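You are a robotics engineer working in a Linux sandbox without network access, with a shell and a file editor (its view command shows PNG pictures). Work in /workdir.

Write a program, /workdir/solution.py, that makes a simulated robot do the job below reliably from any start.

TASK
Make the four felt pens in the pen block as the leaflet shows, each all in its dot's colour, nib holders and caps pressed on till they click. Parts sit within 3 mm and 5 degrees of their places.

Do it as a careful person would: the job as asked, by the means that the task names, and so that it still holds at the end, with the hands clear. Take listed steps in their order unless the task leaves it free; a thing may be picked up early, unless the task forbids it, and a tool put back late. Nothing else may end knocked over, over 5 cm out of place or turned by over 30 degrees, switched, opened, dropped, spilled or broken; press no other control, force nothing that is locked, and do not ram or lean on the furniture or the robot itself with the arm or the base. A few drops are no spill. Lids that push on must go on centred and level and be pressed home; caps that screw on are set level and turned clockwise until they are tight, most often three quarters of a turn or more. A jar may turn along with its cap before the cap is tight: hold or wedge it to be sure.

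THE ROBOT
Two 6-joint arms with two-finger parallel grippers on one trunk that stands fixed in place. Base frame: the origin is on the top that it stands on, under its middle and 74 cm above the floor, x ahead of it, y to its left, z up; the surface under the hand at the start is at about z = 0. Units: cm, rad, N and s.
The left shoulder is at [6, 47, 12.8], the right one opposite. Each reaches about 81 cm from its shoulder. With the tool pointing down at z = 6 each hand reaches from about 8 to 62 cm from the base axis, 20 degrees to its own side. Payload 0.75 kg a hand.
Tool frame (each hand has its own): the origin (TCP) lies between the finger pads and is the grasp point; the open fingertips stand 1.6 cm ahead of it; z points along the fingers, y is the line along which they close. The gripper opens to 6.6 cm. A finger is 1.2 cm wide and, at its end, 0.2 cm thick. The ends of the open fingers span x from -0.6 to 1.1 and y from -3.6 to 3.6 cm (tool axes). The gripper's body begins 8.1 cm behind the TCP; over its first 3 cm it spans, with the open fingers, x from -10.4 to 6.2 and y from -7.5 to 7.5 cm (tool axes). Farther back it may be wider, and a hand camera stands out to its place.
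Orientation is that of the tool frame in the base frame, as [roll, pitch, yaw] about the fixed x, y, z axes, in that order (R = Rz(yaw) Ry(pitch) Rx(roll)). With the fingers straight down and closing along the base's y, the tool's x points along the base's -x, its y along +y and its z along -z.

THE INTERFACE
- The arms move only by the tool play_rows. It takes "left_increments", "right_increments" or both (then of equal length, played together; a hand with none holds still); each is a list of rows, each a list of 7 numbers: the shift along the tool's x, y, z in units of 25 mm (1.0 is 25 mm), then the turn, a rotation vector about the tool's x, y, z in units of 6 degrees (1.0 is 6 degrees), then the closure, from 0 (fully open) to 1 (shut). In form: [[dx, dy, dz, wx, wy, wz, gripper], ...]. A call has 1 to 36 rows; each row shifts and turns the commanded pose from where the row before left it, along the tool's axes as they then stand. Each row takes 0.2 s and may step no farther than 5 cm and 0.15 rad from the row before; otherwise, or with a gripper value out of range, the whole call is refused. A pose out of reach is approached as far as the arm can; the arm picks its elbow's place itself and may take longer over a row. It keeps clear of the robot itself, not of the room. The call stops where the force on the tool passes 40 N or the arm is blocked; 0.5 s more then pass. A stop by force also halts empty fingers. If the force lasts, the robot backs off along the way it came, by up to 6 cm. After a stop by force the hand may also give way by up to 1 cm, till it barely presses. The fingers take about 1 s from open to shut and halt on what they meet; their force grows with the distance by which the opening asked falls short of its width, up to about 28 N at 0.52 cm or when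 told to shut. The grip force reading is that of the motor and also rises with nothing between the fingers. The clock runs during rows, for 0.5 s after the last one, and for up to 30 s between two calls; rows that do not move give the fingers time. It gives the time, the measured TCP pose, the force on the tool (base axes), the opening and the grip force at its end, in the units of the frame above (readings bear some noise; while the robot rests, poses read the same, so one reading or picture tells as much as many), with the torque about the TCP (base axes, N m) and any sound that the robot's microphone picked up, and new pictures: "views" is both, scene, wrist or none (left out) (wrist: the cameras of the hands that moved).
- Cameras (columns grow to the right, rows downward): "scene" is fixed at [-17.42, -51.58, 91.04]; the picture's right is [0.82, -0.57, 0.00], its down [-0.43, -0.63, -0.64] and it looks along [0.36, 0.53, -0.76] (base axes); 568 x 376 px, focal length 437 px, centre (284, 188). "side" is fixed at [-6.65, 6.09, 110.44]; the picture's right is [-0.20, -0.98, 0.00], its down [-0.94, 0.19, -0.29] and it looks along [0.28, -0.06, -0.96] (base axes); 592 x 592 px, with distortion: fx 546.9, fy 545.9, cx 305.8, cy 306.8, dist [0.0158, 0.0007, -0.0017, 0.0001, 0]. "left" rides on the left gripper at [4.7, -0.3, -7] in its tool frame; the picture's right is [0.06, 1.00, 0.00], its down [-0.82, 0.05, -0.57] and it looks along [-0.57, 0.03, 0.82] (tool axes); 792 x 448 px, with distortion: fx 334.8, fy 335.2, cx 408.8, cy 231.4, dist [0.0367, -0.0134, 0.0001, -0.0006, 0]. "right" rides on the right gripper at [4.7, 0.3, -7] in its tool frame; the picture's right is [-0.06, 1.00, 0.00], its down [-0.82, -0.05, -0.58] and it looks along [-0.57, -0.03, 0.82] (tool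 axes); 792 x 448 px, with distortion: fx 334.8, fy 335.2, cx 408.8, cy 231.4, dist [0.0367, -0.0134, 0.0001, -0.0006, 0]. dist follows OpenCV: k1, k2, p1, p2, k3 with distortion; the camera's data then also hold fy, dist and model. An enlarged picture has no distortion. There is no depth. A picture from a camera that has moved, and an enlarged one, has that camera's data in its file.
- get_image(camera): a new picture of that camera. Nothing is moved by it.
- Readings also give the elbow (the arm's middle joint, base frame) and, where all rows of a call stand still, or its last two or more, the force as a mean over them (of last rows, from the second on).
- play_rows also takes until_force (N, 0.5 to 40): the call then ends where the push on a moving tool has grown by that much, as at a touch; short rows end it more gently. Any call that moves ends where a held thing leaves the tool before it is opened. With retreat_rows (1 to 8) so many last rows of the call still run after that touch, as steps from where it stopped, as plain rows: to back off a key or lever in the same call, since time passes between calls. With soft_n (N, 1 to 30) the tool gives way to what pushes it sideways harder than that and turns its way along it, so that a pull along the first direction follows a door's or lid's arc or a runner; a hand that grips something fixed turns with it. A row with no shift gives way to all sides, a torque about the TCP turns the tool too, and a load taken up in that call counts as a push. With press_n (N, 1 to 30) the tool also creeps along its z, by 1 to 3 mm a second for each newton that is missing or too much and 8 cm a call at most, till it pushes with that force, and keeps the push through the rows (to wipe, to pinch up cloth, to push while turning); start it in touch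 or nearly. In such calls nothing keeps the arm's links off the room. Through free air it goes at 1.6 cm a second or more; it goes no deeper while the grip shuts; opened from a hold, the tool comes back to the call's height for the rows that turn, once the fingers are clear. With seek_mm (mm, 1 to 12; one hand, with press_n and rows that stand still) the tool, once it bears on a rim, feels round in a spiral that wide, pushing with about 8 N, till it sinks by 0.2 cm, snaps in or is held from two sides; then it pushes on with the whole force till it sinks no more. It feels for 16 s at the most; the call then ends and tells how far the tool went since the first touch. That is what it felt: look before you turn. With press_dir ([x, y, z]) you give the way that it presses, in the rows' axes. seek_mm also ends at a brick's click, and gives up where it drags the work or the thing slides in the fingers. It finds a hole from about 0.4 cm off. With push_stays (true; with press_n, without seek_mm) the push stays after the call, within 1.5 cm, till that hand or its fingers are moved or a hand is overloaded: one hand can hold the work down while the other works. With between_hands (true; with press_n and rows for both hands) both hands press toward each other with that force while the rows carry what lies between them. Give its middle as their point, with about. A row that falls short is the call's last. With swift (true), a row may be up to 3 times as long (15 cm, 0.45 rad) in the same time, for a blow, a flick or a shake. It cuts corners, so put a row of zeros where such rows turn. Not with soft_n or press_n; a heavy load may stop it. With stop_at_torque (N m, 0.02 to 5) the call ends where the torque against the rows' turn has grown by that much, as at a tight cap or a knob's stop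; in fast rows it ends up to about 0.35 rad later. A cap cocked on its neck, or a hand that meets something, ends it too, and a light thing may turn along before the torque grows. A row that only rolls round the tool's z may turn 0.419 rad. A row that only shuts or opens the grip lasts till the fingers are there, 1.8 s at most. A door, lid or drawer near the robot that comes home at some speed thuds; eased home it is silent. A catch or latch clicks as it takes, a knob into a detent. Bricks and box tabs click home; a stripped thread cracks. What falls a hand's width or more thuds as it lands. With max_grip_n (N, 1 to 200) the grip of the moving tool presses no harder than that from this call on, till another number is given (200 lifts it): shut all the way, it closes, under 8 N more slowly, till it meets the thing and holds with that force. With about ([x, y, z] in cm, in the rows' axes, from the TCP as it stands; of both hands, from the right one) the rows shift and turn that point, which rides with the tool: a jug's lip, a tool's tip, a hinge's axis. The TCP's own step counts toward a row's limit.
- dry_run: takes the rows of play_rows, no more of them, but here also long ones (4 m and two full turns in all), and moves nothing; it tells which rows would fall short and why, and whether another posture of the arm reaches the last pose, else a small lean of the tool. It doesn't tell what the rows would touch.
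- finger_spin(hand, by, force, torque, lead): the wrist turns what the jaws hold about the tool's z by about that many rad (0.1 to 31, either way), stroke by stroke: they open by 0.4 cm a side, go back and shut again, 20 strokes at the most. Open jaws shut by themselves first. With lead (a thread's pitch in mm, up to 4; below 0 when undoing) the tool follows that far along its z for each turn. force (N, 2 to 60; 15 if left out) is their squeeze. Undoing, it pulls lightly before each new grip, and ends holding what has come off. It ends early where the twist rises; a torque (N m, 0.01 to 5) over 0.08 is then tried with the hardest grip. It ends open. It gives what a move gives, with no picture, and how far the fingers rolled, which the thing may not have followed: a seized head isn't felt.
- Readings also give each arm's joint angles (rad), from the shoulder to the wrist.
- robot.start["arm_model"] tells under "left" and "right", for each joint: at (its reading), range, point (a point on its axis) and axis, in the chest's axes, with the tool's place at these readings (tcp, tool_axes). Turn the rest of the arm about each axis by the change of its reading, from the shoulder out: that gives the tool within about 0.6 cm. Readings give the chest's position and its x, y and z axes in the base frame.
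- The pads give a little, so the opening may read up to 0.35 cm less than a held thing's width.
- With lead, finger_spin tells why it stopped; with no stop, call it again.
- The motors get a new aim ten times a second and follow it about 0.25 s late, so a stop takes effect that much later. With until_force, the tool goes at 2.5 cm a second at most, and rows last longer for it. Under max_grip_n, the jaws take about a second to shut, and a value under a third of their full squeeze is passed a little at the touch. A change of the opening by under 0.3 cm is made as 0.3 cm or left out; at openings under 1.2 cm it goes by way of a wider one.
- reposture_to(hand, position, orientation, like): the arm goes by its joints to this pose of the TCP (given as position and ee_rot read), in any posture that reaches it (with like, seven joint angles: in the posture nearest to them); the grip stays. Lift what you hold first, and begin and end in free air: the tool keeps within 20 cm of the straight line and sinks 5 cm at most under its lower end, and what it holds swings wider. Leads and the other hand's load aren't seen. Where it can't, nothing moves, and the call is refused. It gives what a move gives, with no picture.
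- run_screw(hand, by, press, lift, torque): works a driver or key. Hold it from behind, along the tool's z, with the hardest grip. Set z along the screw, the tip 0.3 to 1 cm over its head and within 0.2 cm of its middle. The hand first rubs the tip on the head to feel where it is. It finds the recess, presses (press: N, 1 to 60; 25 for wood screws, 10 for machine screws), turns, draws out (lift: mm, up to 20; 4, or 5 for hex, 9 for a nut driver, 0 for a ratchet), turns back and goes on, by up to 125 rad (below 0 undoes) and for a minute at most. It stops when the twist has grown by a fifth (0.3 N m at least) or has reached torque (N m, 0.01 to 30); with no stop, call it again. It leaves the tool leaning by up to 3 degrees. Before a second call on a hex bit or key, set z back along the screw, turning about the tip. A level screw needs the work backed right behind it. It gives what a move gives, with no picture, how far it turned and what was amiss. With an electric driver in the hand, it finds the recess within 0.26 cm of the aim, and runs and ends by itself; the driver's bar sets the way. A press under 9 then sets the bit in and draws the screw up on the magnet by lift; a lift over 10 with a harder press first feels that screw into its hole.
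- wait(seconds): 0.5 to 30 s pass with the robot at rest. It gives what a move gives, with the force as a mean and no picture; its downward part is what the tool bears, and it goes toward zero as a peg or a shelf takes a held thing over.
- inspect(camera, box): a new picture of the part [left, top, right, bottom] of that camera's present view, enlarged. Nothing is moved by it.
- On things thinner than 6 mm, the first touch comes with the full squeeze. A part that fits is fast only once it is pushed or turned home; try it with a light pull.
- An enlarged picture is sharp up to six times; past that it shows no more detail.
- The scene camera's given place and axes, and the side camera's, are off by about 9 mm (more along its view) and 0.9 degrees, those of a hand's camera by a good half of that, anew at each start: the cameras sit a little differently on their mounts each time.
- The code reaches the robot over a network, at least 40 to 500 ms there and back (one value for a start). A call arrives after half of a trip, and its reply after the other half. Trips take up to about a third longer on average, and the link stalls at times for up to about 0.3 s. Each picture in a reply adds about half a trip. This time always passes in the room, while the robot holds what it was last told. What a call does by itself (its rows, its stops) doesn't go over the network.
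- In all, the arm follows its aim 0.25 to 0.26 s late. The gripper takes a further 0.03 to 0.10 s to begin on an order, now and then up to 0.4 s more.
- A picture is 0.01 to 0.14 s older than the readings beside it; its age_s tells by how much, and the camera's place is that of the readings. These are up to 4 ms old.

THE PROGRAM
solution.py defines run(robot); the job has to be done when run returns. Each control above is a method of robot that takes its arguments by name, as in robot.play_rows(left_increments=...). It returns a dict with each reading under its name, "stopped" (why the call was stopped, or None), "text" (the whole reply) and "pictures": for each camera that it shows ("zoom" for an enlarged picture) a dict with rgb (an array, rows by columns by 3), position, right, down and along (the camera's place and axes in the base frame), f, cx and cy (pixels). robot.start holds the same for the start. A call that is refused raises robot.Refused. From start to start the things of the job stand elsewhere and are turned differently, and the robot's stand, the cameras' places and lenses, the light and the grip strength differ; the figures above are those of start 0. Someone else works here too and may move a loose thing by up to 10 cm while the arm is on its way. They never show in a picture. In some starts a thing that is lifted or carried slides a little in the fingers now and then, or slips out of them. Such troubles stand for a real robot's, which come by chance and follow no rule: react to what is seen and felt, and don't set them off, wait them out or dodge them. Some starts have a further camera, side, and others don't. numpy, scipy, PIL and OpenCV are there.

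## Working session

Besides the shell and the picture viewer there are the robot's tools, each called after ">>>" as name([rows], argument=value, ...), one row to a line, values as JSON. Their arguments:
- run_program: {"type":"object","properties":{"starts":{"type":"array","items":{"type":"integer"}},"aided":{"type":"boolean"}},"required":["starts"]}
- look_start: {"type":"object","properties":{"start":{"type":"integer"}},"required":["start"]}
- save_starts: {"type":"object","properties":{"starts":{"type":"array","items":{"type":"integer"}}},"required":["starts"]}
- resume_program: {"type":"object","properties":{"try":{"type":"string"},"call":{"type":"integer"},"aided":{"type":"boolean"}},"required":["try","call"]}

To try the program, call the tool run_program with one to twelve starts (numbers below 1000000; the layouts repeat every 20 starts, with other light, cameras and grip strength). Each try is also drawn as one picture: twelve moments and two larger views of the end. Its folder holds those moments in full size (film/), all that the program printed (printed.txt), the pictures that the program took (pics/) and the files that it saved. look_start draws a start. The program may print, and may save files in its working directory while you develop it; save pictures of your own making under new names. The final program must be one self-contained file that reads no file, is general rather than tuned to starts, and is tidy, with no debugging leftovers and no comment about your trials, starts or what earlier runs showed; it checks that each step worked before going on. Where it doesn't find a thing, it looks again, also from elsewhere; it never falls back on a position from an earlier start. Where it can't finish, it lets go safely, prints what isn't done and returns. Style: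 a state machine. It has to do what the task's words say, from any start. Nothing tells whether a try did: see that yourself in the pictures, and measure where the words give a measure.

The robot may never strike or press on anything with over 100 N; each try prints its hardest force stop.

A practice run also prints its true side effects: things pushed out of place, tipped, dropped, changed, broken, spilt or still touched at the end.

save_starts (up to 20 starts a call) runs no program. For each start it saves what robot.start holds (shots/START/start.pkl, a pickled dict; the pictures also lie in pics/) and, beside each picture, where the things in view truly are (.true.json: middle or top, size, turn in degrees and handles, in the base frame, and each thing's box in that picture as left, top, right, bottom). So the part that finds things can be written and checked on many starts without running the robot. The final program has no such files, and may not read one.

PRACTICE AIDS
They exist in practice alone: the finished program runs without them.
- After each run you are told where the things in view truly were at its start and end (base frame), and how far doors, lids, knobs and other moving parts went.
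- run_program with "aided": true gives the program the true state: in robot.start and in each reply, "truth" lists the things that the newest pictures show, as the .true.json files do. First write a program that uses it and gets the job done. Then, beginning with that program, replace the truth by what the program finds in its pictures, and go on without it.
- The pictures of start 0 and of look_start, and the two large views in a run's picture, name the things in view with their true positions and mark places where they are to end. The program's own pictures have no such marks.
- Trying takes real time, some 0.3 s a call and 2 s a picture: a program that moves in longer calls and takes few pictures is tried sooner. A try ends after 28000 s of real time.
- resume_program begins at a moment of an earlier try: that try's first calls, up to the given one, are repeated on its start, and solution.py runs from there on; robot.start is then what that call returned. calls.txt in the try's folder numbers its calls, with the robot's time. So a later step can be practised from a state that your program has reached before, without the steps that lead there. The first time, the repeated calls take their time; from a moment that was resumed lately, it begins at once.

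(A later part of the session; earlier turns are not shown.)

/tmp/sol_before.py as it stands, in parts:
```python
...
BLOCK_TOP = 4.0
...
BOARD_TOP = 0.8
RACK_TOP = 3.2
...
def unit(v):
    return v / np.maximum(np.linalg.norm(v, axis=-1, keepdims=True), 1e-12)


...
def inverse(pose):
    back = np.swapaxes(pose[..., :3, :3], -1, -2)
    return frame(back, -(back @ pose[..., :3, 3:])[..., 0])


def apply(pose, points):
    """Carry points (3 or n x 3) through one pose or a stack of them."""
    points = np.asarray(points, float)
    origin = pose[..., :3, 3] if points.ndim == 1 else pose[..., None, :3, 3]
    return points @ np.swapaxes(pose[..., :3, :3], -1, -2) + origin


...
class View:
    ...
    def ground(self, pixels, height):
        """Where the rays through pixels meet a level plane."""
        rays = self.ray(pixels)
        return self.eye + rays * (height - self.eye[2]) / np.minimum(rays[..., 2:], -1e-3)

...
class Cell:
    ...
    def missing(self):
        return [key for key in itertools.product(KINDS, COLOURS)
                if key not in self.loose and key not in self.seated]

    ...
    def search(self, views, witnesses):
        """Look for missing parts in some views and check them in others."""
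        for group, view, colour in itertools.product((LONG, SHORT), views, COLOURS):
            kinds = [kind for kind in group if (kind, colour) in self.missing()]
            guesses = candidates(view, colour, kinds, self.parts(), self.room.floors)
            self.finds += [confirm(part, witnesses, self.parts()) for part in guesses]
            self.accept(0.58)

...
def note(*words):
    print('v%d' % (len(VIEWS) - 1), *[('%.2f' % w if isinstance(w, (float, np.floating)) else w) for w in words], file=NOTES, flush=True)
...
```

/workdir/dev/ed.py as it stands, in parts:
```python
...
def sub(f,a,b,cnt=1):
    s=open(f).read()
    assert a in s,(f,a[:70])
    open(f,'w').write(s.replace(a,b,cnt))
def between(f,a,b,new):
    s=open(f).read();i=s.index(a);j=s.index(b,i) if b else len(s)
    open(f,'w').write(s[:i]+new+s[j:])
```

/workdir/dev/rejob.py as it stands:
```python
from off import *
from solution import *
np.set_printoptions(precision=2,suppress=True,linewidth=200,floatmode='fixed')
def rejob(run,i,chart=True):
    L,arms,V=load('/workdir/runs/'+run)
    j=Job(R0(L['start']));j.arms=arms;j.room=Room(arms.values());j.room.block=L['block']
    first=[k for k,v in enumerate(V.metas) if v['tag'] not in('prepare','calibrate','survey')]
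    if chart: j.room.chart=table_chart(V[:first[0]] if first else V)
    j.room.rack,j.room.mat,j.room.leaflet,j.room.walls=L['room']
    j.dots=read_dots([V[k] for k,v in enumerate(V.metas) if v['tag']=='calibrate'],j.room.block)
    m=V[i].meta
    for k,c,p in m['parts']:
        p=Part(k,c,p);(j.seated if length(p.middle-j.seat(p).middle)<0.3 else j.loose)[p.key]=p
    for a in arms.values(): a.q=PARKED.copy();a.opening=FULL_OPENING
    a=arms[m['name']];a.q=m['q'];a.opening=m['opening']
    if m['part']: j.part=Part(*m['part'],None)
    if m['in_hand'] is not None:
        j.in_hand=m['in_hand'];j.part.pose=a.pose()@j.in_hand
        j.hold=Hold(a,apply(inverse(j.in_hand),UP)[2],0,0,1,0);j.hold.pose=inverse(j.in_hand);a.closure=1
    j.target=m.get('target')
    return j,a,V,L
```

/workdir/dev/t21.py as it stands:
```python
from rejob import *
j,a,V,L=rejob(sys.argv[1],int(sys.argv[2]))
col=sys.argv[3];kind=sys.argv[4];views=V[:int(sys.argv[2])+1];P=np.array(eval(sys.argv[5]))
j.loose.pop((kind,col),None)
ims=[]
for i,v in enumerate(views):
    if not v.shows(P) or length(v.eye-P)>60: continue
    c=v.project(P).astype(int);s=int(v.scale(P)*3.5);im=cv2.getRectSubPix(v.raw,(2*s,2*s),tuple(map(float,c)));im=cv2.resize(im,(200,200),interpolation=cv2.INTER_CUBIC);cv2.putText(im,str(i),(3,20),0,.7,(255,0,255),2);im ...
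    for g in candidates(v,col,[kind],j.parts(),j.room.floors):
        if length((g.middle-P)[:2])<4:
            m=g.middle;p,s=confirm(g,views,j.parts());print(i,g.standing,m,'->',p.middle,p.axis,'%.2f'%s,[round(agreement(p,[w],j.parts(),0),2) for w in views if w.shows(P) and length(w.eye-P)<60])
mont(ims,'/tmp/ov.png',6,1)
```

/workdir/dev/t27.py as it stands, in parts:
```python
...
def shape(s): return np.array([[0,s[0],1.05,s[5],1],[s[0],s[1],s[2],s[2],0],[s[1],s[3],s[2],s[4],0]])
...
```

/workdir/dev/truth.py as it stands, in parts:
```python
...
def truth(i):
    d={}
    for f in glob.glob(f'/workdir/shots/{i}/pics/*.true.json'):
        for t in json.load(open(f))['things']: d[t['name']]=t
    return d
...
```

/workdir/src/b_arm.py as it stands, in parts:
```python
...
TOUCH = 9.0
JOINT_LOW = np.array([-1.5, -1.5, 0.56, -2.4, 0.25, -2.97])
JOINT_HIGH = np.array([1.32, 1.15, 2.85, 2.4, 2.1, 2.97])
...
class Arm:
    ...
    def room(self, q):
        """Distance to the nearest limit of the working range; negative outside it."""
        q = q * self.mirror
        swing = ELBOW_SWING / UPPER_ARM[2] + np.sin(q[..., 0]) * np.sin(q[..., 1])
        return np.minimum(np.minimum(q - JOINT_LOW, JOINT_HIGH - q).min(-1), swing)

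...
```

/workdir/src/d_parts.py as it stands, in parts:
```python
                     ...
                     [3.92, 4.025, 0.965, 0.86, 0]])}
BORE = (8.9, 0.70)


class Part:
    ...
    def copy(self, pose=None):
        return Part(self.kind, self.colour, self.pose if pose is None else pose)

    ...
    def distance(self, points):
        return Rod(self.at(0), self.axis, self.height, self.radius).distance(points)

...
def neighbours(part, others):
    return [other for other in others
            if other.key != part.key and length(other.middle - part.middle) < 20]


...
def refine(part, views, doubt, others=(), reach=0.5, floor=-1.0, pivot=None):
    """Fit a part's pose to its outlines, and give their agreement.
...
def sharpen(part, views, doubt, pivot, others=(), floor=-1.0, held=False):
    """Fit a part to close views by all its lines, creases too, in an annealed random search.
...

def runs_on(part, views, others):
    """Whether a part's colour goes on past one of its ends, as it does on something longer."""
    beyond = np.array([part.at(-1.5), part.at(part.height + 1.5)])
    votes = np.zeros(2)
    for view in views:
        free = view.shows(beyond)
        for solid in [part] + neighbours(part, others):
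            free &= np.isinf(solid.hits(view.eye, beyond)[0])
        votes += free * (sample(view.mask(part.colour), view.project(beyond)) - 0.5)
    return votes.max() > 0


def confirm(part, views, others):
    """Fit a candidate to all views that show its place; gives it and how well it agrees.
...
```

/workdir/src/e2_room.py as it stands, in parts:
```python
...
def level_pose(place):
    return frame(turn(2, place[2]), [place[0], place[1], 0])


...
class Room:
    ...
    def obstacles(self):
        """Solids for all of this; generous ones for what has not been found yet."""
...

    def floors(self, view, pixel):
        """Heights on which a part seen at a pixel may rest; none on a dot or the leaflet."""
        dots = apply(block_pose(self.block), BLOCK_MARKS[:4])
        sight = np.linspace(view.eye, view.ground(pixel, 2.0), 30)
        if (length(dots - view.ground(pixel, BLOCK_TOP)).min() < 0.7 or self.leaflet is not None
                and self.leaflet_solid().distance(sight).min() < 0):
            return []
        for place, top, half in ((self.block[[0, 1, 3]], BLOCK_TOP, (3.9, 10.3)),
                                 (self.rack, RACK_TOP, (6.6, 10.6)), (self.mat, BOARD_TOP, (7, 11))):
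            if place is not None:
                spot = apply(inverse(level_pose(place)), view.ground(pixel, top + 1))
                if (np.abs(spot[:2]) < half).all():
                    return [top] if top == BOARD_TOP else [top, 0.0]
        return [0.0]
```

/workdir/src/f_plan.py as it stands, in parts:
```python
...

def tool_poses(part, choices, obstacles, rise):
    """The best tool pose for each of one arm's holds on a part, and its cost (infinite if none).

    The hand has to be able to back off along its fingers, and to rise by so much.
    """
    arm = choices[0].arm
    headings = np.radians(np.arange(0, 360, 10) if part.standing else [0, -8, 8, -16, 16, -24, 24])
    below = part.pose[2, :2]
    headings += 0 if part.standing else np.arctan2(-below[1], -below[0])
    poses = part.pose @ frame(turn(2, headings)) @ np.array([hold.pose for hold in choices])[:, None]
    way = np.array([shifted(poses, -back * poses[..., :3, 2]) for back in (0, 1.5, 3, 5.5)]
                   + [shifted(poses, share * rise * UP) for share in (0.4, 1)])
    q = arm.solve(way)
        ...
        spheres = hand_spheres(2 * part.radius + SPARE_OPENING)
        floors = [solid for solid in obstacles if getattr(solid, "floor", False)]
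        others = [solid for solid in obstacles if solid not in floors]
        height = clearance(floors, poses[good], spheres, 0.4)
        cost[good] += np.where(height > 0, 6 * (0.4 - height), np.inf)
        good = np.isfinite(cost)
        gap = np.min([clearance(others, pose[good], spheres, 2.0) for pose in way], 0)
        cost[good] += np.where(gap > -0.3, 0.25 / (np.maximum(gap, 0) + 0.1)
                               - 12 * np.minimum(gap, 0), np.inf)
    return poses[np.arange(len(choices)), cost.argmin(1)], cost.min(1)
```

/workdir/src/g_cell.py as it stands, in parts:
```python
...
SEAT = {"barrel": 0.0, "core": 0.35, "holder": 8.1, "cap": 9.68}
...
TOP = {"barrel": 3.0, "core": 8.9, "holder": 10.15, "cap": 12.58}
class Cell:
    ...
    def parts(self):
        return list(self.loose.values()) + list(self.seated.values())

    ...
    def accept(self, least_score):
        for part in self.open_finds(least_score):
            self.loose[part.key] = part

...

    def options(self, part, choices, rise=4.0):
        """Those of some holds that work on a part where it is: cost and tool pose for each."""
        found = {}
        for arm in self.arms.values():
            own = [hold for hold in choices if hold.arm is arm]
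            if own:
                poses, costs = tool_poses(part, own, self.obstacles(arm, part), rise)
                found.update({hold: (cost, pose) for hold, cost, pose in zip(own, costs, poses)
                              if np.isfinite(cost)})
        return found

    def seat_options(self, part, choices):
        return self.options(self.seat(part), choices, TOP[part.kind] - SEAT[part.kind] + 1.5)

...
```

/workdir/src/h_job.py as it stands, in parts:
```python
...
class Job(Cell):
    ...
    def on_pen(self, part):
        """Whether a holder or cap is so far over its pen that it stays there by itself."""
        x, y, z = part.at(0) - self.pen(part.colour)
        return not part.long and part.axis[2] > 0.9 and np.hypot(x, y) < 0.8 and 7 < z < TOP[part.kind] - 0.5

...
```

```bash
cd /workdir; cat src/h_job.py src/z_debug.py
```

```text
# ---------------------------------------------------------------- the job

PATIENCE = 8
SNUG = (0.15, 0.03, 0.15, 0.015, 0.05)
SLID = (0.5, 0.03, 0.7, 0.015, 0.2)
FREE_ENTRY, ONTO_BEAD = ((0.8, 0.38), (1.4, 0.7)), ((0.8, 0.15),)
POKES = np.vstack([np.zeros((2, 3)), 0.15 * circle(6), 0.3 * circle(8)])


class Job(Cell):
    """The state machine. Each state is a method that returns the next one."""

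    def __init__(self, robot):
        super().__init__(robot)
        self.pick_pose = self.place_pose = self.rest = self.target = None
        self.setbacks = Counter()
        self.surveys = self.inspections = self.retries = 0
        self.clicked = set()

    def run(self):
        state = self.prepare
        while state:
            try:
                state = state()
            except Setback as setback:
                note("SETBACK", setback)
                print(f"Setback: {setback}.")
                key = self.part and self.part.key
                self.setbacks[key] += 1
                self.failures[key, self.hold and self.hold.style] += 1
                self.retries += 1
                give_up = self.setbacks.total() > 3 * PATIENCE or self.retries > PATIENCE
                state = None if give_up else self.recover
        self.finish()

    # ---- getting to know the table

    def prepare(self):
        """Raise both arms and find the block."""
        for arm in self.arms.values():
            arm.sweep([np.r_[arm.q[0], FOLDED, arm.q[3:]], PARKED])
            arm.anchor()
        for name, y in (("left", -2), ("right", -8), ("left", 8), ("right", -18)):
            view = self.look_at(self.arms[name], [30, y, 4], 37, [0.4, 0, -1])
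            self.room.block = view and find_block(view, (30, -5, 0), (14, 26, 0.3))
            if self.room.block is not None:
                return self.calibrate
        raise Setback("the pen block is not to be seen")

    def calibrate(self):
        """Look at the block from many sides to learn where hands and cameras truly are."""
        views = []
        for arm in self.arms.values():
            target = apply(block_pose(self.room.block), [-1.2, 0, 0])
            q, lines = viewpoints(arm, target, 26, self.obstacles(arm), self.spheres(arm),
                                  np.arange(8) * np.pi / 4, 4.0)
            q = q[(lines[:, 2] < -0.7) & (np.abs(q[:, 3]) < 1.8)]
            chosen = [q[np.argmin(np.abs(q[:, 3:] - [0, 1.2, 0]).sum(1))]]
            while len(chosen) < 8:
                apart = length((q[:, None] - np.array(chosen)) * [2, 1.5, 1.5, 1, 1, 0.5]).min(1)
                chosen.append(q[np.argmax(apart)])
            own = []
            while chosen:
                self.travel(arm, chosen.pop(np.argmin([np.abs(c - arm.q).max() for c in chosen])))
                own.append(arm.look())
            arm.fingertips = find_fingertips(own)
            views += own
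        for _ in range(3):
            self.room.block, count = calibrate_on_block(views, self.room.block)
        if count < 11:
            raise Setback("the arms could not be calibrated")
        self.views += views
        for view in self.views:
            view.update()
        self.dots = read_dots(views, self.room.block)
        return self.survey

    def survey(self):
        """Look over the table, from other places each time, until all parts are found."""
        aside = np.zeros(3) if not self.surveys else 3 * turn(2, 2.4 * self.surveys)[:, 0]
        self.surveys += 1
        for station in STATIONS[:FIRST_STATIONS]:
            self.visit(station, aside)
        self.room.map(self.views)
        self.loose, self.finds, self.examined = {}, [], []
        pens = self.review_pens() if self.surveys > 1 else []
        self.search(self.views[::-1], self.views)
        self.search_pens(pens)
        self.look_closer()
        for station in STATIONS[FIRST_STATIONS:]:
            if self.missing():
                self.visit(station, aside)
                self.search(self.views[-1:], self.views)
                self.look_closer()
        if self.surveys > 1:
            self.accept(0.47)
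        note("found", self.missing(), self.room.rack, self.room.mat, self.room.leaflet, self.room.walls)
        return self.choose

    def review_pens(self):
        """Look at the pens from both sides and strike off what has gone; gives the views."""
        middle = np.r_[self.room.block[:2], 11.0]
        views = [self.look_at(self.arms[name], middle, 27, [1, side, -1], 10)
                 for name, side in (("left", -0.4), ("right", 0.4))]
        views = [view for view in views if view]
        for colour in COLOURS if views else ():
            for level in range(len(KINDS))[::-1]:
                key = KINDS[level], colour
                if key in self.seated:
                    if any(self.find_on_pen((kind, colour), views) for kind in KINDS[level:][:2]):
                        break
                    del self.seated[key]
        return views

    def search_pens(self, views):
        """Look for missing parts on the pens; a holder or cap that has not clicked is loose."""
        for colour in COLOURS:
            for key in [(kind, colour) for kind in KINDS if (kind, colour) not in self.seated]:
                part = key in self.missing() and self.find_on_pen(key, views)
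                if part and (part.long or key in self.clicked):
                    self.seated[key] = self.seat(part)
                    continue
                if part:
                    self.loose[key] = part
                break

    def find_on_pen(self, key, views):
        """A part as the views show it at its seat or just above, or None."""
        seat, recorded = self.seat(Part(*key, None)), key in self.seated
        part, score = self.measure_upright(seat, views, seat.height, 0.1 if recorded else 0.3)
        x, y, z = part.ends[1] - seat.ends[1]
        note("review", part, score, np.array([x, y, z]))
        likely = score > (0.4 if recorded else 0.55)
        return part if likely and np.hypot(x, y) < 0.8 and -0.6 < z < 1.2 else None

    def measure_upright(self, part, views, pivot, height_doubt):
        """Fit a part that should stand in or on a pen; gives it and how well the views agree."""
        part, doubt = part.copy(), np.array([0.3, 0.3, height_doubt, 0.015, 0.015])
        floor = self.pen(part.colour)[2] + 0.2 + RIM["core" if part.kind == "core" else "barrel"]
        score = refine(part, views, doubt, self.parts(), 0.6, floor, pivot)
        strength, _ = sharpen(part, views, doubt * [0.7, 0.7, 0.7, 1, 1], pivot, self.parts(), floor)
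        return part, (score + strength) / 2

    # ---- taking a part

    def due(self):
        """The parts of the leaflet's present step, for the pen farthest from their arm first."""
        spent = self.setbacks + self.detours
        for kind in KINDS:
            colours = [colour for colour in self.dots if (kind, colour) not in self.seated
                       and all(spent[any_kind, colour] < PATIENCE for any_kind in KINDS)]
            if colours:
                order = colours[::-1] if kind in LONG else colours
                return [(kind, colour) for colour in order]
        return []

    def choose(self):
        """Take a part that can go straight to its pen, else one that can be laid down better."""
        self.part = self.hold = self.rest = None
        self.views = []
        due = self.due()
        if not due:
            return self.inspect
        ways = []
        for part in [self.loose[key] for key in due if key in self.loose]:
            ways.append((*self.direct_way(part), part, None))
            if ways[-1][0] < 7:
                break
        else:
            for *_, part, _ in list(ways):
                picks = self.options(part, [hold for arm in self.arms.values()
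                                            for hold in holds(arm, part, range(0, 181, 15))])
                cost, hold, rest = self.detour(part, picks)
                cost += 2 + 5 * self.detours[part.key]
                ways.append((cost, hold, hold and picks[hold][1], part, rest))
        cost, *way = min(ways, key=lambda way: way[0], default=(np.inf,))
        note("ways", [round(float(w[0]), 1) for w in ways])
        if not np.isfinite(cost):
            self.part = Part(*due[0], None)
            self.setbacks[due[0]] += 1
            raise Setback(f"the {self.part} is {'out of reach' if ways else 'not to be seen'}")
        self.hold, self.pick_pose, self.part, self.rest = way
        return self.pick

    def pick(self):
        """Measure the part from two distances, grip it and lift it."""
        arm, part, grip = self.hold.arm, self.part, self.hold.pose
        known = self.pick_pose @ inverse(grip)
        doubt = np.array([0.4, 0.4, 0.2, 0.02, 0.02] if part.standing else [0.3, 0.4, 0.4, 0.1, 0.06])
        arm.grip(2 * part.radius + SPARE_OPENING)
        self.travel(arm, arm.solve(self.pick_pose @ frame(origin=-6 * UP)))
        for closer in (False, True):
            if closer:
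                arm.glide(part.pose @ grip @ frame(origin=-2.5 * UP))
            views = [arm.look(part.ends)]
            part.pose = known
            score = refine(part, views, doubt, self.parts(), 0.6, sunk(part))
            strength, _ = sharpen(part, views, 0.6 * doubt, self.hold.height, self.parts(), sunk(part))
            if part.kind == "cap" and score > 0.3 and wrong_way_round(part, views):
                note("FLIP", score, strength)
                self.loose[part.key] = part.copy(known).flipped()
                self.detours[part.key] += 1
                return self.choose
            if score + strength < 0.95:
                note("pick", score, strength)
                raise Setback(f"the {part} is not where it was")
        note("pick", score, strength, part.middle - part.copy(known).middle, part.axis)
        on_pen = self.on_pen(part)
        if on_pen:
            self.place_pose, self.target = part.pose @ grip, self.measure_pen(views)
        arm.settle(part.pose @ grip, GRIP_DEPTH * UP, 0.13, 3)
        self.in_hand = frame(inverse(grip)[:3, :3], apply(inverse(arm.pose()), part.at(0)) * [1, 0, 1])
        note("settled", apply(inverse(arm.pose()), part.at(0)) - inverse(grip)[:3, 3], arm.load)
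        arm.grip(0.0)
        arm.send([arm.aim] * 2)
        if not self.holding():
            raise Setback(f"the {part} is not in the fingers")
        del self.loose[part.key]
        self.retries = 0
        if on_pen:
            self.measure_held(arm.look(self.held().ends))
            return self.insert
        self.clicked.discard(part.key)
        way_out = unit(part.axis * part.axis[2]) if part.standing else UP
        arm.glide(shifted(arm.pose(), 4.0 * way_out), force=0)
        return self.lay_down if self.rest else self.align

    def on_pen(self, part):
        """Whether a holder or cap is so far over its pen that it stays there by itself."""
        x, y, z = part.at(0) - self.pen(part.colour)
        return not part.long and part.axis[2] > 0.9 and np.hypot(x, y) < 0.8 and 7 < z < TOP[part.kind] - 0.5

    def holding(self):
        return (self.in_hand is not None and self.hold.arm.closure == 1
                and abs(self.hold.arm.opening + 0.17 - 2 * self.part.radius) < 0.55)

    def measure_held(self, view):
        """Find how the part sits in the fingers, searching wider if it has slid; gives how far."""
        if not self.holding():
            raise Setback(f"the {self.part} has left the fingers")
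        before = self.part.copy(self.in_hand)
        pivot = apply(inverse(self.in_hand), GRIP_DEPTH * UP)[2]

        def fit(slide, *doubts):
            part = before.copy(before.pose @ frame(origin=slide * UP))
            for doubt in doubts:
                strength, count = sharpen(part, [view], doubt, pivot - slide, held=True)
            moved = length(part.ends - before.ends).max()
            return (strength - 0.3 - 0.02 * moved) * count, strength, moved, part.pose

        fits = [fit(0, SNUG)]
        if fits[0][1] < 0.55 or fits[0][2] > 0.4:
            fits += [fit(slide, SLID, SNUG) for slide in (0, -1, 1)]
        _, strength, moved, in_hand = max(fits, key=lambda fit: fit[0])
        note("held", strength, len(fits), twist(frame(), inverse(self.in_hand) @ in_hand)[:5])
        if strength < 0.35:
            raise Setback(f"the {self.part} cannot be made out in the fingers")
        self.in_hand, self.hold.pose = in_hand, inverse(in_hand)
        return moved

    def lay_down(self):
        """Set the part on a free spot, turned so that it can be taken up in a better way."""
        arm = self.hold.arm
        self.detours[self.part.key] += 1
        self.measure_held(arm.look(self.held().ends))
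        if self.rest is None or not self.options(self.rest, [self.hold]):
            self.rest = self.detour(self.part, {self.hold: (0, None)})[2] or self.part
        options = self.options(self.rest, [self.hold])
        pose = options[self.hold][1] if options else self.pick_pose
        self.travel(arm, arm.solve(shifted(pose, 4 * UP)))
        arm.glide(shifted(pose, 0.6 * UP))
        arm.glide(shifted(pose, -0.25 * UP), 0.3, force=0)
        if not self.holding():
            raise Setback(f"the {self.part} has left the fingers")
        self.loose[self.part.key] = self.held()
        self.let_go()
        return self.choose

    def let_go(self):
        arm = self.hold.arm
        if arm.clicks and self.on_pen(self.held()):
            self.clicked.add(self.part.key)
        arm.grip(2 * self.part.radius + SPARE_OPENING)
        self.in_hand, arm.clicks = None, 0
        arm.glide(arm.pose() @ frame(origin=-5 * UP), force=0)

    # ---- fitting it

    def over(self, height):
        """Tool pose that holds the part upright over the target, its lower end at a height."""
        planned = (self.place_pose @ self.in_hand)[:3, :3]
        upright = from_rotvec(np.cross(planned[:, 2], UP)) @ planned
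        return frame(upright, self.target + height * UP) @ inverse(self.in_hand)

    def lookouts(self):
        """Two tool poses beside the pen from which the camera sees its top past the held part."""
        arm, kind = self.hold.arm, self.part.kind
        hover = self.over(TOP[kind] + 1.5)
        offsets = np.vstack([radius * circle(16) + rise * UP
                             for radius in (2.0, 3.0, 4.5, 6.0, 8.0) for rise in (0, 2.5)])
        poses = shifted(hover, offsets)
        heights = (3.0,) if kind == "barrel" else (TOP[kind] - 0.5, TOP[kind] - 2.5)
        marks = np.vstack([self.target + 1.2 * circle(8) + height * UP for height in heights])
        rows = arm.pixels(poses, marks)[0][..., 1]
        seen = (rows > 15) & (rows < 185)
        others = [part for part in self.seated.values() if part.colour != self.part.colour]
        for index, pose in enumerate(poses):
            for part in others + [self.held(pose)]:
                seen[index] &= part.hits(apply(pose, arm.mount[:3, 3]), marks)[0] > 1
        merit = seen.mean(1) - 0.04 * np.abs(offsets).sum(1) - 5 * (arm.room(arm.solve(poses)) < 0)
        obstacles, spheres = self.obstacles(arm), self.spheres(arm)
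        needed = min(0.8, clearance(obstacles, hover[None], spheres)[0] - 0.1)
        for share in (0.25, 0.5, 0.75, 1.0):
            merit -= 2 * (clearance(obstacles, shifted(hover, share * offsets), spheres, 1.0) < needed)
        first = np.argmax(merit)
        second = np.argmax(merit + 0.1 * np.minimum(length((offsets - offsets[first])[:, :2]), 4))
        note("lookouts", offsets[first], merit[first], offsets[second], merit[second])
        return poses[second], poses[first]

    def measure_hole(self, views):
        """Where the barrel's foot belongs, from the dots and holes near it."""
        block, foot = block_pose(self.room.block), self.pen(self.part.colour)
        information, pull, count = np.eye(3) / 0.3**2, np.zeros(3), 0
        for view in views:
            for index, pixel in zip(*trace_marks(view, block)):
                mark, ray = apply(block, BLOCK_MARKS[index]), unit(view.ray(pixel))
                weight = (np.eye(3) - np.outer(ray, ray)) / (0.02 + 0.005 * length(mark - foot)) ** 2
                information += weight
                pull += weight @ (view.eye - mark)
                count += 1
        note("hole", count, np.linalg.solve(information, pull))
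        if count < 2:
            raise Setback("the block's holes are not where they were")
        return foot + np.linalg.solve(information, pull)

    def measure_pen(self, views):
        """Where the foot of an upright pen would be whose top is where the views show it."""
        top = self.seated["holder" if self.part.kind == "cap" else "barrel", self.part.colour]
        pivot = RIM[self.part.kind] - SEAT[top.kind]
        top, score = self.measure_upright(top, views, pivot, 0.04)
        foot = top.at(pivot) - RIM[self.part.kind] * UP
        note("pen", score, foot - self.pen(top.colour), top.axis)
        if score < 0.4:
            raise Setback(f"the {top} is not where it was")
        return foot

    def align(self):
        """Carry the part to its pen and measure both from the posture in which they will meet."""
        arm, kind = self.hold.arm, self.part.kind
        options = self.seat_options(self.part, [self.hold])
        if not options:
            return self.lay_down
        self.place_pose, self.target = options[self.hold][1], self.pen(self.part.colour)
        views = []
        for pose in self.lookouts():
            if views:
                arm.glide(self.over(TOP[kind] + 1.5))
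                arm.glide(pose)
            else:
                self.travel(arm, arm.solve(pose))
            marks = self.target + np.array([[0, 0, TOP[kind]], [0, 0, TOP[kind] - 3]])
            views.append(arm.look(np.vstack([self.held().ends, marks]), 2.0))
            if self.measure_held(views[-1]) > 0.9:
                return self.align
        self.target = self.measure_hole(views) if kind == "barrel" else self.measure_pen(views)
        arm.glide(self.over(TOP[kind] + 1.5))
        arm.glide(self.over(TOP[kind] + 0.7))
        self.measure_held(arm.look(self.held().ends))
        return self.insert

    def tip(self):
        """The held part's lower end, relative to the target."""
        return self.held().at(0) - self.target

    def poke(self, rim, offset, pushes):
        """Lower the part by each of some depths past a rim; gives whether it follows far enough."""
        arm = self.hold.arm
        arm.settle(shifted(self.over(rim + 0.5), offset), self.in_hand[:3, 3], (0.08, 0.08, 0.3))
        above = self.tip() - rim * UP
        for depth, enough in pushes:
            arm.glide(shifted(self.over(rim - depth), offset), 0.3, force=0)
            note("poke", rim, above, self.tip() - rim * UP, arm.load)
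            if self.tip()[2] < rim - enough:
                return True
            if arm.load > 6 or self.tip()[2] > rim - 0.08:
                break
        return False

    def pass_rim(self, rim, pushes):
        """Get the part's lower end past a rim, trying round about if it lands on it."""
        arm = self.hold.arm
        for offset in POKES:
            if self.poke(rim, offset, pushes):
                self.target = self.target + offset
                return True
            arm.glide(shifted(self.over(rim + 0.5), offset), 0.6, force=0)
            self.measure_held(arm.look(self.held().ends, 2.5))
        return False

    def insert(self):
        """Start the part into its hole or onto its neck; a holder first has to pass the core."""
        kind = self.part.kind
        self.hold.arm.clicks = 0
        rim = RIM[kind] if self.part.long else TOP[kind]
        if not self.on_pen(self.held()) and not self.pass_rim(rim, FREE_ENTRY):
            raise Setback(f"the {self.part} does not go in")
        if kind == "holder":
            self.pass_rim(RIM[kind], ONTO_BEAD)
        return self.lower if self.part.long else self.press

    def lower(self):
        """Let a barrel or core down to the bottom; a core drops the last bit if it is held low."""
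        arm, part = self.hold.arm, self.part
        height = SEAT[part.kind]
        if part.kind == "core":
            fingers = apply(self.hold.pose, hand_spheres(2 * part.radius)[:, :3])
            lowest = fingers[length(fingers[:, :2]) < 1.6, 2].min(initial=part.height)
            height = max(height, TOP["core"] + 0.5 - lowest)
        arm.glide(self.over(height), 0.7, force=0)
        note("seat", height, self.tip() - height * UP, arm.load)
        if self.tip()[2] > height + 0.6:
            raise Setback(f"the {part} sticks on its way in")
        self.let_go()
        return self.check

    def press(self):
        """Push a holder or cap down harder and harder till it clicks."""
        arm, part = self.hold.arm, self.part
        height = SEAT[part.kind]
        arm.glide(self.over(height), 0.4, force=0)
        note("seat", self.tip() - height * UP, arm.load, arm.clicks)
        for force in (6, 10, 14, 18, 22, 26, 30):
            if arm.clicks or arm.load > 32:
                break
            goal = self.over(min(height, self.tip()[2] - 0.3))
            arm.follow(np.tile(arm.solve(goal), (3, 1)), force)
            note("press", force, self.tip() - height * UP, arm.load, arm.clicks)
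        arm.ease_off()
        self.let_go()
        if part.key not in self.clicked:
            raise Setback(f"the {part} did not click")
        return self.check

    def check(self):
        """See that the part stays where it belongs."""
        due = self.part.copy(frame(origin=self.target + SEAT[self.part.kind] * UP))
        seen, score = self.measure_upright(due, [self.hold.arm.look(due.ends)], due.height - 1, 0.3)
        note("check", score, seen.middle - due.middle, seen.axis)
        if score < 0.4 or length(seen.middle - due.middle) > 0.7:
            raise Setback(f"the {due} is not in its place")
        self.seated[due.key] = self.seat(due)
        self.retries = 0
        return self.choose

    def inspect(self):
        """A last look at all pens; what is amiss is taken up again."""
        count = len(self.seated)
        self.inspections += 1
        self.review_pens()
        return self.survey if len(self.seated) < count and self.inspections < 3 else None

    # ---- setbacks

    def recover(self):
        """Get the hand free, then go on with the part if it is still held, else look again."""
        if self.room.chart is None:
            return self.prepare
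        if self.holding() and not self.on_pen(self.held()):
            arm, held = self.hold.arm, self.held()
            self.loose.pop(held.key, None)
            x, y, z = held.at(0) - self.pen(held.colour)
            rise = TOP[held.kind] + 1.5 - z if np.hypot(x, y) < 1.5 else 5 - held.ends[:, 2].min()
            if rise > 0:
                arm.glide(shifted(arm.pose(), rise * UP), force=0)
            if self.retries > 1:
                self.rest = None
            return self.lay_down if self.rest or self.retries > 1 else self.align
        if self.in_hand is not None:
            self.let_go()
        self.part = self.hold = None
        self.views = []
        return self.survey

    def set_down(self):
        """Lower what is held till it bears on something, and let go of it."""
        arm = self.hold.arm
        while self.held().ends[:, 2].min() > 0:
            goal = shifted(arm.pose(), -UP)
            arm.glide(goal, 0.5, force=0)
            if arm.pose()[2, 3] > goal[2, 3] + 0.5:
                break
        self.let_go()

    def finish(self):
        """Leave the hands empty and clear of the work, and report."""
        steps = [self.lay_down, self.set_down] if self.holding() and not self.on_pen(self.held()) else []
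        for step in steps + [self.let_go]:
            with suppress(Setback):
                if self.in_hand is not None:
                    step()
        for arm in self.arms.values():
            with suppress(Setback):
                self.travel(arm, PARKED)
        undone = [f"{colour} {kind}" for kind in KINDS for colour in COLOURS
                  if (kind, colour) not in self.seated]
        print("Not done: " + ", ".join(undone) if undone else "All four pens are made.")


def run(robot):
    job = Job(robot)
    try:
        job.run()
    finally:
        dump(job)


# ---- development aids
import pickle, time
np.set_printoptions(precision=2, suppress=True, linewidth=200, floatmode='fixed')
VIEWS, MOVES, NOTES, JOB = [], [], open('notes.txt', 'w'), []
def note(*words):
    print('v%d' % (len(VIEWS) - 1), *[('%.2f' % w if isinstance(w, (float, np.floating)) else w) for w in words], file=NOTES, flush=True)
_view_init = View.__init__
def _init(self, arm, picture):
    _view_init(self, arm, picture)
    j = JOB[0]
    VIEWS.append(dict(target=j.target, name=arm.name, q=arm.q.copy(), opening=arm.opening, tag=STATE[0],
                      picture={k: v for k, v in picture.items() if k != 'rgb'},
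                      parts=[(p.kind, p.colour, p.pose) for p in j.parts()], in_hand=j.in_hand,
                      part=j.part and (j.part.kind, j.part.colour)))
View.__init__ = _init
_send = Arm.send
def _send2(self, aims):
    q0 = self.q
    try: _send(self, aims)
    finally: MOVES.append(dict(name=self.name, q0=q0, q=self.q, aims=joints_for(inverse(self.base) @ np.array(aims)), text=self.text, force=self.force, v=len(VIEWS), tag=STATE[0]))
_listen = Arm.listen
def _listen2(self, reply):
    _listen(self, reply); self.text = reply.get('text', '')
    for h in re.findall('heard.*|.*leant.*', self.text): note(h)
Arm.listen = _listen2
Arm.send = _send2
STATE = ['']
def _wrap(name):
    f = getattr(Job, name)
    def g(self):
        STATE[0] = name
        if not JOB: JOB.append(self)
        if name in ('pick', 'survey', 'lay_down', 'recover', 'inspect', 'finish'): note('==', name, self.part if name not in ('choose', 'survey') else '', 'cpu %.0f' % time.process_time(),
             '%s lean %d roll %d h %.1f' % (self.hold.arm.name, self.hold.lean, self.hold.roll, self.hold.height) if name == 'pick' else '')
        return f(self)
    setattr(Job, name, g)
for _n in ('prepare', 'calibrate', 'survey', 'choose', 'pick', 'align', 'insert', 'inspect', 'press', 'lower', 'check', 'lay_down', 'recover', 'finish'):
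    if hasattr(Job, _n): _wrap(_n)
def dump(job):
    r = job.room
    pickle.dump(dict(views=VIEWS, block=r.block, room=(r.rack, r.mat, r.leaflet, r.walls), moves=MOVES,
                     cal=[a.calibration for a in job.arms.values()], start=dict(job.arms['left'].robot.start)), open('log.pkl', 'wb'))
    note('cpu', time.process_time())
```

```bash
cd /workdir/dev; cp -r ../src src_v4; cat ed.py; cat feas.py; cat b.sh; cat sm.sh; grep -n "sunk\|confirm(" ../src/*.py t21.py t23.py rejob.py
```

```text
import os;os.chdir('/workdir/src')
def sub(f,a,b,cnt=1):
    s=open(f).read()
    assert a in s,(f,a[:70])
    open(f,'w').write(s.replace(a,b,cnt))
def between(f,a,b,new):
    s=open(f).read();i=s.index(a);j=s.index(b,i) if b else len(s)
    open(f,'w').write(s[:i]+new+s[j:])
from off import *
import time
np.set_printoptions(precision=2,suppress=True,linewidth=200)
LY=pickle.load(open('/workdir/dev/layouts.pkl','rb'))
name={'barrel':'pen barrel','core':'ink core','holder':'nib holder','cap':'jumbo cap'}
class Ch:
    def at(s,p): return np.ones(len(p))
def world(i,rng):
    st=pickle.load(open(f'/workdir/shots/{i}/start.pkl','rb'));J=S.Job(R0(st));R=J.room
    T=truth(i);l=LY[i];R.block=np.r_[l['block'][0]+.7,l['block'][1],4,0];R.leaflet=l['leaflet'];R.mat=l['mat'];R.chart=Ch()
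    P=J.loose
    for k in S.KINDS:
        for c in S.COLOURS:
            t=T[c+' '+name[k]];p=S.Part(k,c,None);m=np.array(t['centre'])
            if k in('barrel','core') or m[2]>2.6: p.pose=S.frame(origin=[m[0],m[1],.8])
            else:
                rot=S.turn(2,rng.uniform(0,6.28))@S.turn(1,np.pi/2+(.19 if k=='holder' else 0))
                p.pose=S.frame(rot,m-rot[:,2]*p.height/2)
                p.pose[2,3]=(1.28 if k=='holder' else 1.05)+(.8 if m[2]>1.4 else 0)
            P[k,c]=p
    xy=np.array([p.middle[:2] for (k,c),p in P.items() if k in('barrel','core')])
    d=np.mean([P['barrel',c].middle-P['core',c].middle for c in S.COLOURS],0)
    R.rack=np.r_[xy.mean(0),np.arctan2(d[1],d[0])];R.walls=(R.block[0]+40.5,R.block[1]-68)
    return J
if __name__=='__main__':
  N=[];S.note=lambda *a:N.append(a)
  for i in map(int,sys.argv[1:]):
    J=world(i,np.random.default_rng(i));out=[];t0=time.time()
    while J.due() and len(out)<24:
        try: J.choose()
        except S.Setback as e:
            out.append('STUCK');k=J.due()[0];J.seated[k]=J.seat(J.loose.pop(k));continue
        h=J.hold;out.append('%s%d%s%.0f%s'%(h.arm.name[0],h.lean,'^' if h.roll else '_',min(N[-1][1]),'*' if J.rest else ''))
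        if J.rest: J.loose[J.part.key]=J.rest
        else: J.seated[J.part.key]=J.seat(J.loose.pop(J.part.key))
    print('%2d'%i,J.room.block[:2].round(),' '.join(out),'%.0fs'%(time.time()-t0),flush=True)
#!/bin/bash
/workdir/dev/mk.sh a_head.py b_arm.py c_view.py d_parts.py e_world.py e2_room.py f_plan.py g_cell.py h_job.py z_debug.py
#!/bin/bash
# short report of a batch: sm.sh 016
for d in /workdir/runs/$1_*; do echo "== $(basename $d) $(tail -1 $d/notes.txt)"; python3 - $d <<'PY'
import sys,re
L=open(sys.argv[1]+'/notes.txt').read().splitlines();last='';n=0;out=[];pk=[]
for l in L:
    w=l.split()
    if '== pick' in l: last=l;out.append(w[3][0]+w[4][:2]+':'+w[7][0]+w[9]+('^' if w[11]!='0' else ''))
    if '== lay_down' in l: out[-1]+='*'
    show=re.search('SETBACK|closer|thud|leant',l) or (w[1]=='found' and w[2]!='[]')
    f=[float(x) for x in re.findall(r'-?\d+\.\d+',l)]
    if w[1]=='held' and (f[0]<0.55 or w[3]!='1'): show=1
    if w[1]=='pick' and (f[0]<0.55 or len(f)>1 and f[1]<0.55): show=1
    if w[1]=='pen' and f[0]<0.5 or w[1]=='check' and (f[0]<0.5 or max(map(abs,f[1:4]))>0.35): show=1
    if w[1]=='settled' and (f[3]>9 or max(map(abs,f[:3]))>0.3): show=1
    if w[1]=='poke' and f[6]>(-0.12 if f[0]==8.9 and 'holder' in last else -0.4): show=1
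    if w[1]=='press' and int(w[2])>18: show=1
    if w[1]=='hole' and int(w[2])<3: show=1
    if show: print('  ',l[:125],'|',out[-1] if out else '')
print('  ',' '.join(out))
PY
done
../src/d_parts.py:255:    keep = points[:, 2] > sunk(part)
../src/d_parts.py:319:def sunk(part):
../src/d_parts.py:336:def confirm(part, views, others):
../src/d_parts.py:344:    score = refine(part, views, doubt, others, 0.6, sunk(part))
../src/g_cell.py:105:            self.finds += [confirm(part, witnesses, self.parts()) for part in guesses]
../src/h_job.py:197:            score = refine(part, views, doubt, self.parts(), 0.6, sunk(part))
../src/h_job.py:198:            strength, _ = sharpen(part, views, 0.6 * doubt, self.hold.height, self.parts(), sunk(part))
t21.py:11:            m=g.middle;p,s=confirm(g,views,j.parts());print(i,g.standing,m,'->',p.middle,p.axis,'%.2f'%s,[round(agreement(p,[w],j.parts(),0),2) for w in views if w.shows(P) and length(w.eye-P)<60])
```

```bash
cd /workdir/dev; (timeout 500 python3 feas.py 17 19 2 7 > /tmp/feas_before.txt; cat /tmp/feas_before.txt)
python3 - <<'EOF'
from ed import *
sub('b_arm.py','JOINT_LOW = np.array([-1.5,','JOINT_LOW = np.array([-1.1,')
# hidden lower ends
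sub('d_parts.py','    keep = points[:, 2] > sunk(part)\n','    keep = points[:, 2] > SUNK * (part.standing and part.long)\n')
between('d_parts.py','def sunk(part):','def runs_on','')
sub('d_parts.py','BORE = (8.9, 0.70)\n','BORE = (8.9, 0.70)\nSUNK = BLOCK_TOP + 0.2\n')
sub('d_parts.py','def confirm(part, views, others):','def confirm(part, views, others, floor):')
sub('d_parts.py','others, 0.6, sunk(part))','others, 0.6, floor)')
sub('e2_room.py','''    def floors(self, view, pixel):''','''    def boards(self):
        """Pose, top and half sizes of each thing found that parts may stand in or lie on."""
        return [(level_pose(place), top, np.array(half)) for place, top, half in (
            (self.block[[0, 1, 3]], BLOCK_TOP, (3.9, 10.3)), (self.rack, RACK_TOP, (6.6, 10.6)),
            (self.mat, BOARD_TOP, (7, 11))) if place is not None]

    def sunk(self, part):
        """Height below which a part is hidden, if it stands in the rack or the block."""
        inside = self.rack is None or any(
            top > BOARD_TOP and (np.abs(apply(inverse(pose), part.middle)[:2]) < half + 1).all()
            for pose, top, half in self.boards())
        return SUNK if inside and part.standing and part.long else 0.0

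    def floors(self, view, pixel):''')
between('e2_room.py','        for place, top, half in ((self.block[[0, 1, 3]], BLOCK_TOP, (3.9, 10.3)),\n                                 (self.rack','        return [0.0]','''        for pose, top, half in self.boards():
            if (np.abs(apply(inverse(pose), view.ground(pixel, top + 1))[:2]) < half).all():
                return [top] if top == BOARD_TOP else [top, 0.0]
''')
sub('g_cell.py','''            self.finds += [confirm(part, witnesses, self.parts()) for part in guesses]
''','''            self.finds += [confirm(part, witnesses, self.parts(), self.room.sunk(part))
                           for part in guesses]
''')
sub('h_job.py','''            score = refine(part, views, doubt, self.parts(), 0.6, sunk(part))
            strength, _ = sharpen(part, views, 0.6 * doubt, self.hold.height, self.parts(), sunk(part))
''','''            score = refine(part, views, doubt, self.parts(), 0.6, floor)
            strength, _ = sharpen(part, views, 0.6 * doubt, self.hold.height, self.parts(), floor)
''')
sub('h_job.py','''        known = self.pick_pose @ inverse(grip)
''','''        known, floor = self.pick_pose @ inverse(grip), self.room.sunk(part)
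''')
sub('h_job.py','''                note("pick", score, strength)
                raise''','''                note("pick", score, strength)
                self.loose[part.key] = part.copy(known)
                raise''')
# re-confirm known parts
sub('h_job.py','''        self.loose, self.finds, self.examined = {}, [], []
        pens = self.review_pens() if self.surveys > 1 else []
''','''        pens = self.review_pens() if self.surveys > 1 else []
        self.recheck_loose()
''')
sub('h_job.py','''    def review_pens(self):''','''    def recheck_loose(self):
        """Keep only those loose parts that the new views clearly show where they were."""
        self.finds = [confirm(part.copy(), self.views, self.parts(), self.room.sunk(part))
                      for part in self.loose.values() if not self.on_pen(part)]
        self.loose, self.examined = {}, []
        self.accept(0.65)

    def review_pens(self):''')
sub('h_job.py','if count < 2:','if not count:')
sub('h_job.py','for radius in (2.0, 3.0, 4.5, 6.0, 8.0) for rise','for radius in (2, 3, 4.5, 6, 8, 10.5, 13) for rise')
# occlusion cost
sub('f_plan.py','def tool_poses(part, choices, obstacles, rise):','''def hidden_share(part, eyes, others):
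    """For each eye, how much of a part's free length other parts hide."""
    marks = np.linspace(*part.ends, 5)[2 * (part.standing and part.long):]
    sights = marks + np.arange(1, 13)[:, None, None, None] * unit(eyes[:, None] - marks)
    gaps = np.ones(sights.shape[1:-1])
    for other in neighbours(part, others):
        gaps = np.minimum(gaps, other.distance(sights).min(0))
    return np.clip(0.8 - gaps, 0, 1).mean(-1)


def tool_poses(part, choices, obstacles, rise, screens):''')
sub('f_plan.py','''    The hand has to be able to back off along its fingers, and to rise by so much.
''','''    The hand has to be able to back off along its fingers, and to rise by so much. The screens
    are parts that should not hide this one from the camera.
''')
sub('f_plan.py','''                               - 12 * np.minimum(gap, 0), np.inf)
''','''                               - 12 * np.minimum(gap, 0), np.inf)
        cost[good] += 4 * hidden_share(part, apply(way[2][good], arm.mount[:3, 3]), screens) ** 2
''')
sub('g_cell.py','''    def options(self, part, choices, rise=4.0):
        """Those of some holds that work on a part where it is: cost and tool pose for each."""
        found = {}
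''','''    def options(self, part, choices, seated=False):
        """Those of some holds that work on a part where it is: cost and tool pose for each."""
        rise = TOP[part.kind] - SEAT[part.kind] + 1.5 if seated else 4.0
        screens = [] if seated else self.parts()
        found = {}
''')
sub('g_cell.py','self.obstacles(arm, part), rise)','self.obstacles(arm, part), rise, screens)')
sub('g_cell.py','choices, TOP[part.kind] - SEAT[part.kind] + 1.5)','choices, seated=True)')
EOF
./b.sh; timeout 500 python3 feas.py 17 19 2 7
```

```text
17 [ 32.00 -11.00] l45_4 r35_2 l25_2 l15_1 r65^5 l65^5 l25_2 l15_2 r45^4 r15^1 r55^5 r55^8 r55^5 r45^7 r35^3 r78^4 22s
19 [ 33.00 -15.00] l55^5 r25_2 l35_2 l25_2 r25_2 l65^5 r15_2 l25_2 r55^5 r45^4 r55^4 r45^10 r55^6 r35^3 r35^4 r78^5 24s
 2 [29.00  0.00] l15_2 l0_1 l0_1 l0_1 l25_2 l15_2 l0_1 l0_1 r15^1 r45^4 r45^4 r105_6* l45^3 r55^5 r15^1 r15^1 r65^4 32s
 7 [33.00  4.00] l15_1 l0_1 l0_1 l0_1 l15_2 l15_1 l0_1 l0_1 r45^4 r15^1 r65^6 r65^4 r35^3 r25^1 r15^1 r78^4 16s
2125 ../solution.py
17 [ 32.00 -11.00] l45_4 r35_2 l25_2 l15_1 r65^5 l65^5 l25_2 l15_2 r45^4 r15^1 r55^5 r55^8 r55^5 r55^7 r35^3 r78^4 23s
19 [ 33.00 -15.00] l55^5 r25_2 l35_2 l25_2 r25_2 l65^5 r15_2 l25_2 r55^5 r55^4 r55^4 r45^10 r55^6 r35^3 r35^4 r105^7* r45^3 35s
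 2 [29.00  0.00] l15_2 l0_1 l0_1 l0_1 l25_2 l15_2 l0_1 l0_1 r15^1 r45^4 r45^4 r105_6* l45^3 r55^5 r15^1 r15^1 r65^4 30s
 7 [33.00  4.00] l15_1 l0_1 l0_1 l0_1 l15_2 l15_1 l0_1 l0_1 r45^4 r15^1 r65^7 r65^4 r35^3 r25^1 r15^1 r78^4 16s
```

```bash
cd /workdir/dev; python3 - <<'EOF'
from ed import *
sub('h_job.py','''        """Keep only those loose parts that the new views clearly show where they were."""
        self.finds = [confirm(part.copy(), self.views, self.parts(), self.room.sunk(part))
                      for part in self.loose.values() if not self.on_pen(part)]
''','''        """Keep the loose parts that gave no trouble and that the new views show in their places."""
        self.finds = [confirm(part.copy(), self.views, self.parts(), self.room.sunk(part))
                      for part in self.loose.values()
                      if not self.setbacks[part.key] and not self.on_pen(part)]
''')
EOF
./b.sh; cat rejob.py; cat t23.py
```

```text
2126 ../solution.py
from off import *
from solution import *
np.set_printoptions(precision=2,suppress=True,linewidth=200,floatmode='fixed')
def rejob(run,i,chart=True):
    L,arms,V=load('/workdir/runs/'+run)
    j=Job(R0(L['start']));j.arms=arms;j.room=Room(arms.values());j.room.block=L['block']
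    first=[k for k,v in enumerate(V.metas) if v['tag'] not in('prepare','calibrate','survey')]
    if chart: j.room.chart=table_chart(V[:first[0]] if first else V)
    j.room.rack,j.room.mat,j.room.leaflet,j.room.walls=L['room']
    j.dots=read_dots([V[k] for k,v in enumerate(V.metas) if v['tag']=='calibrate'],j.room.block)
    m=V[i].meta
    for k,c,p in m['parts']:
        p=Part(k,c,p);(j.seated if length(p.middle-j.seat(p).middle)<0.3 else j.loose)[p.key]=p
    for a in arms.values(): a.q=PARKED.copy();a.opening=FULL_OPENING
    a=arms[m['name']];a.q=m['q'];a.opening=m['opening']
    if m['part']: j.part=Part(*m['part'],None)
    if m['in_hand'] is not None:
        j.in_hand=m['in_hand'];j.part.pose=a.pose()@j.in_hand
        j.hold=Hold(a,apply(inverse(j.in_hand),UP)[2],0,0,1,0);j.hold.pose=inverse(j.in_hand);a.closure=1
    j.target=m.get('target')
    return j,a,V,L
from rejob import *
name={'barrel':'pen barrel','core':'ink core','holder':'nib holder','cap':'jumbo cap'}
for run in sys.argv[1:]:
    st=int(run.split('start')[1]);T=truth(st%20)
    L,arms,V=load('/workdir/runs/'+run)
    J=Job(R0(L['start']));J.room.block=L['block'];n=[i for i,v in enumerate(V.metas) if v['tag']=='survey'][0]+9
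    J.views=V[:n];J.room.map(J.views)
    cf=S.confirm;ALL=[]
    def cf2(p,vs,o):
        r=cf(p,vs,o);ALL.append(r);return r
    S.confirm=cf2
    J.search(J.views[::-1],J.views);d=list(J.open_finds(0.3))[:4];S.confirm=cf
    ok=lambda p:length(p.middle-T[p.colour+' '+name[p.kind]]['centre'])<1.5
    right={p.key:max(s for q,s in ALL if q is p) for p in J.loose.values()}
    print(run,'missing',J.missing(),'wrong',[str(p) for p in J.loose.values() if not ok(p)],'lowest right %.2f'%min(right.values()),'highest wrong',[('%.2f'%s,str(p)) for p,s in sorted(ALL,key=lambda x:-x[1]) if not ok(p)][:2],'doubtful',[(str(p),bool(ok(p))) for p in d],flush=True)
    print('    err',[(p.colour[0]+p.kind[0],*np.round(p.middle-T[p.colour+' '+name[p.kind]]['centre'],1).tolist()) for p in J.loose.values() if not p.long and np.abs(p.middle-T[p.colour+' '+name[p.kind]]['centre']).max()>0.45])
    for i,m in enumerate(V.metas):
        if m['tag']=='pick' and m['part'][0]=='cap' and m['part'] in J.loose:
            p=[Part(*p) for p in m['parts'] if p[:2]==m['part']]
            q=J.loose[m['part']]
            if p and length(p[0].middle-q.middle)<1 and p[0].axis@q.axis<0.9: print('   FLIP?',i,q,p[0].axis,q.axis)
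```

```bash
cd /workdir/dev; sed -i 's/def cf2(p,vs,o):/def cf2(p,vs,o,f):/; s/r=cf(p,vs,o);/r=cf(p,vs,o,f);/' t23.py; grep -n "== survey\|found\|SETBACK" ../runs/019_start37/notes.txt | cut -c1-150
cat > t41.py <<'EOF'
from rejob import *
name={'barrel':'pen barrel','core':'ink core','holder':'nib holder','cap':'jumbo cap'}
run=sys.argv[1];i=int(sys.argv[2])+1
j,a,V,L=rejob(run,i)
T=truth(int(run.split('start')[1])%20)
j.views=V[i:i+11];print([v['tag'] for v in V.metas[i:i+12]])
print('before',len(j.loose),len(j.seated))
j.recheck_loose()
for p,s in j.finds: print(p,'%.2f'%s,p.middle-T[p.colour+' '+name[p.kind]]['centre'])
print(j.missing())
j.search(j.views[::-1],j.views);print(j.missing())
for p in j.loose.values(): print(p,p.middle-T[p.colour+' '+name[p.kind]]['centre'])
EOF
```

```text
1:v16 == survey  cpu 7 
2:v25 found [] [32.04 22.34 -0.06] [ 31.54 -43.26  -0.00] None (np.float64(84.25), np.float64(-78.5))
6:v27 SETBACK the blue barrel is not where it was
8:v27 == survey  cpu 33 
14:v59 found [] [32.04 22.09 -0.05] [ 31.69 -43.26  -0.00] [48.29 -4.66 -0.04] (np.float64(72.5), np.float64(-78.5))
18:v60 SETBACK the blue barrel is not where it was
20:v60 == survey  cpu 53 
25:v77 SETBACK the right arm stopped: out of reach
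27:v77 == survey  cpu 67 
29:v98 found [] [31.79 22.34 -0.05] [ 31.54 -43.26  -0.00] [48.54 -4.91 -0.04] (np.float64(73.0), np.float64(-78.5))
38:v102 SETBACK the block's holes are not where they were
44:v104 SETBACK the block's holes are not where they were
116:v139 SETBACK the green barrel is not where it was
```

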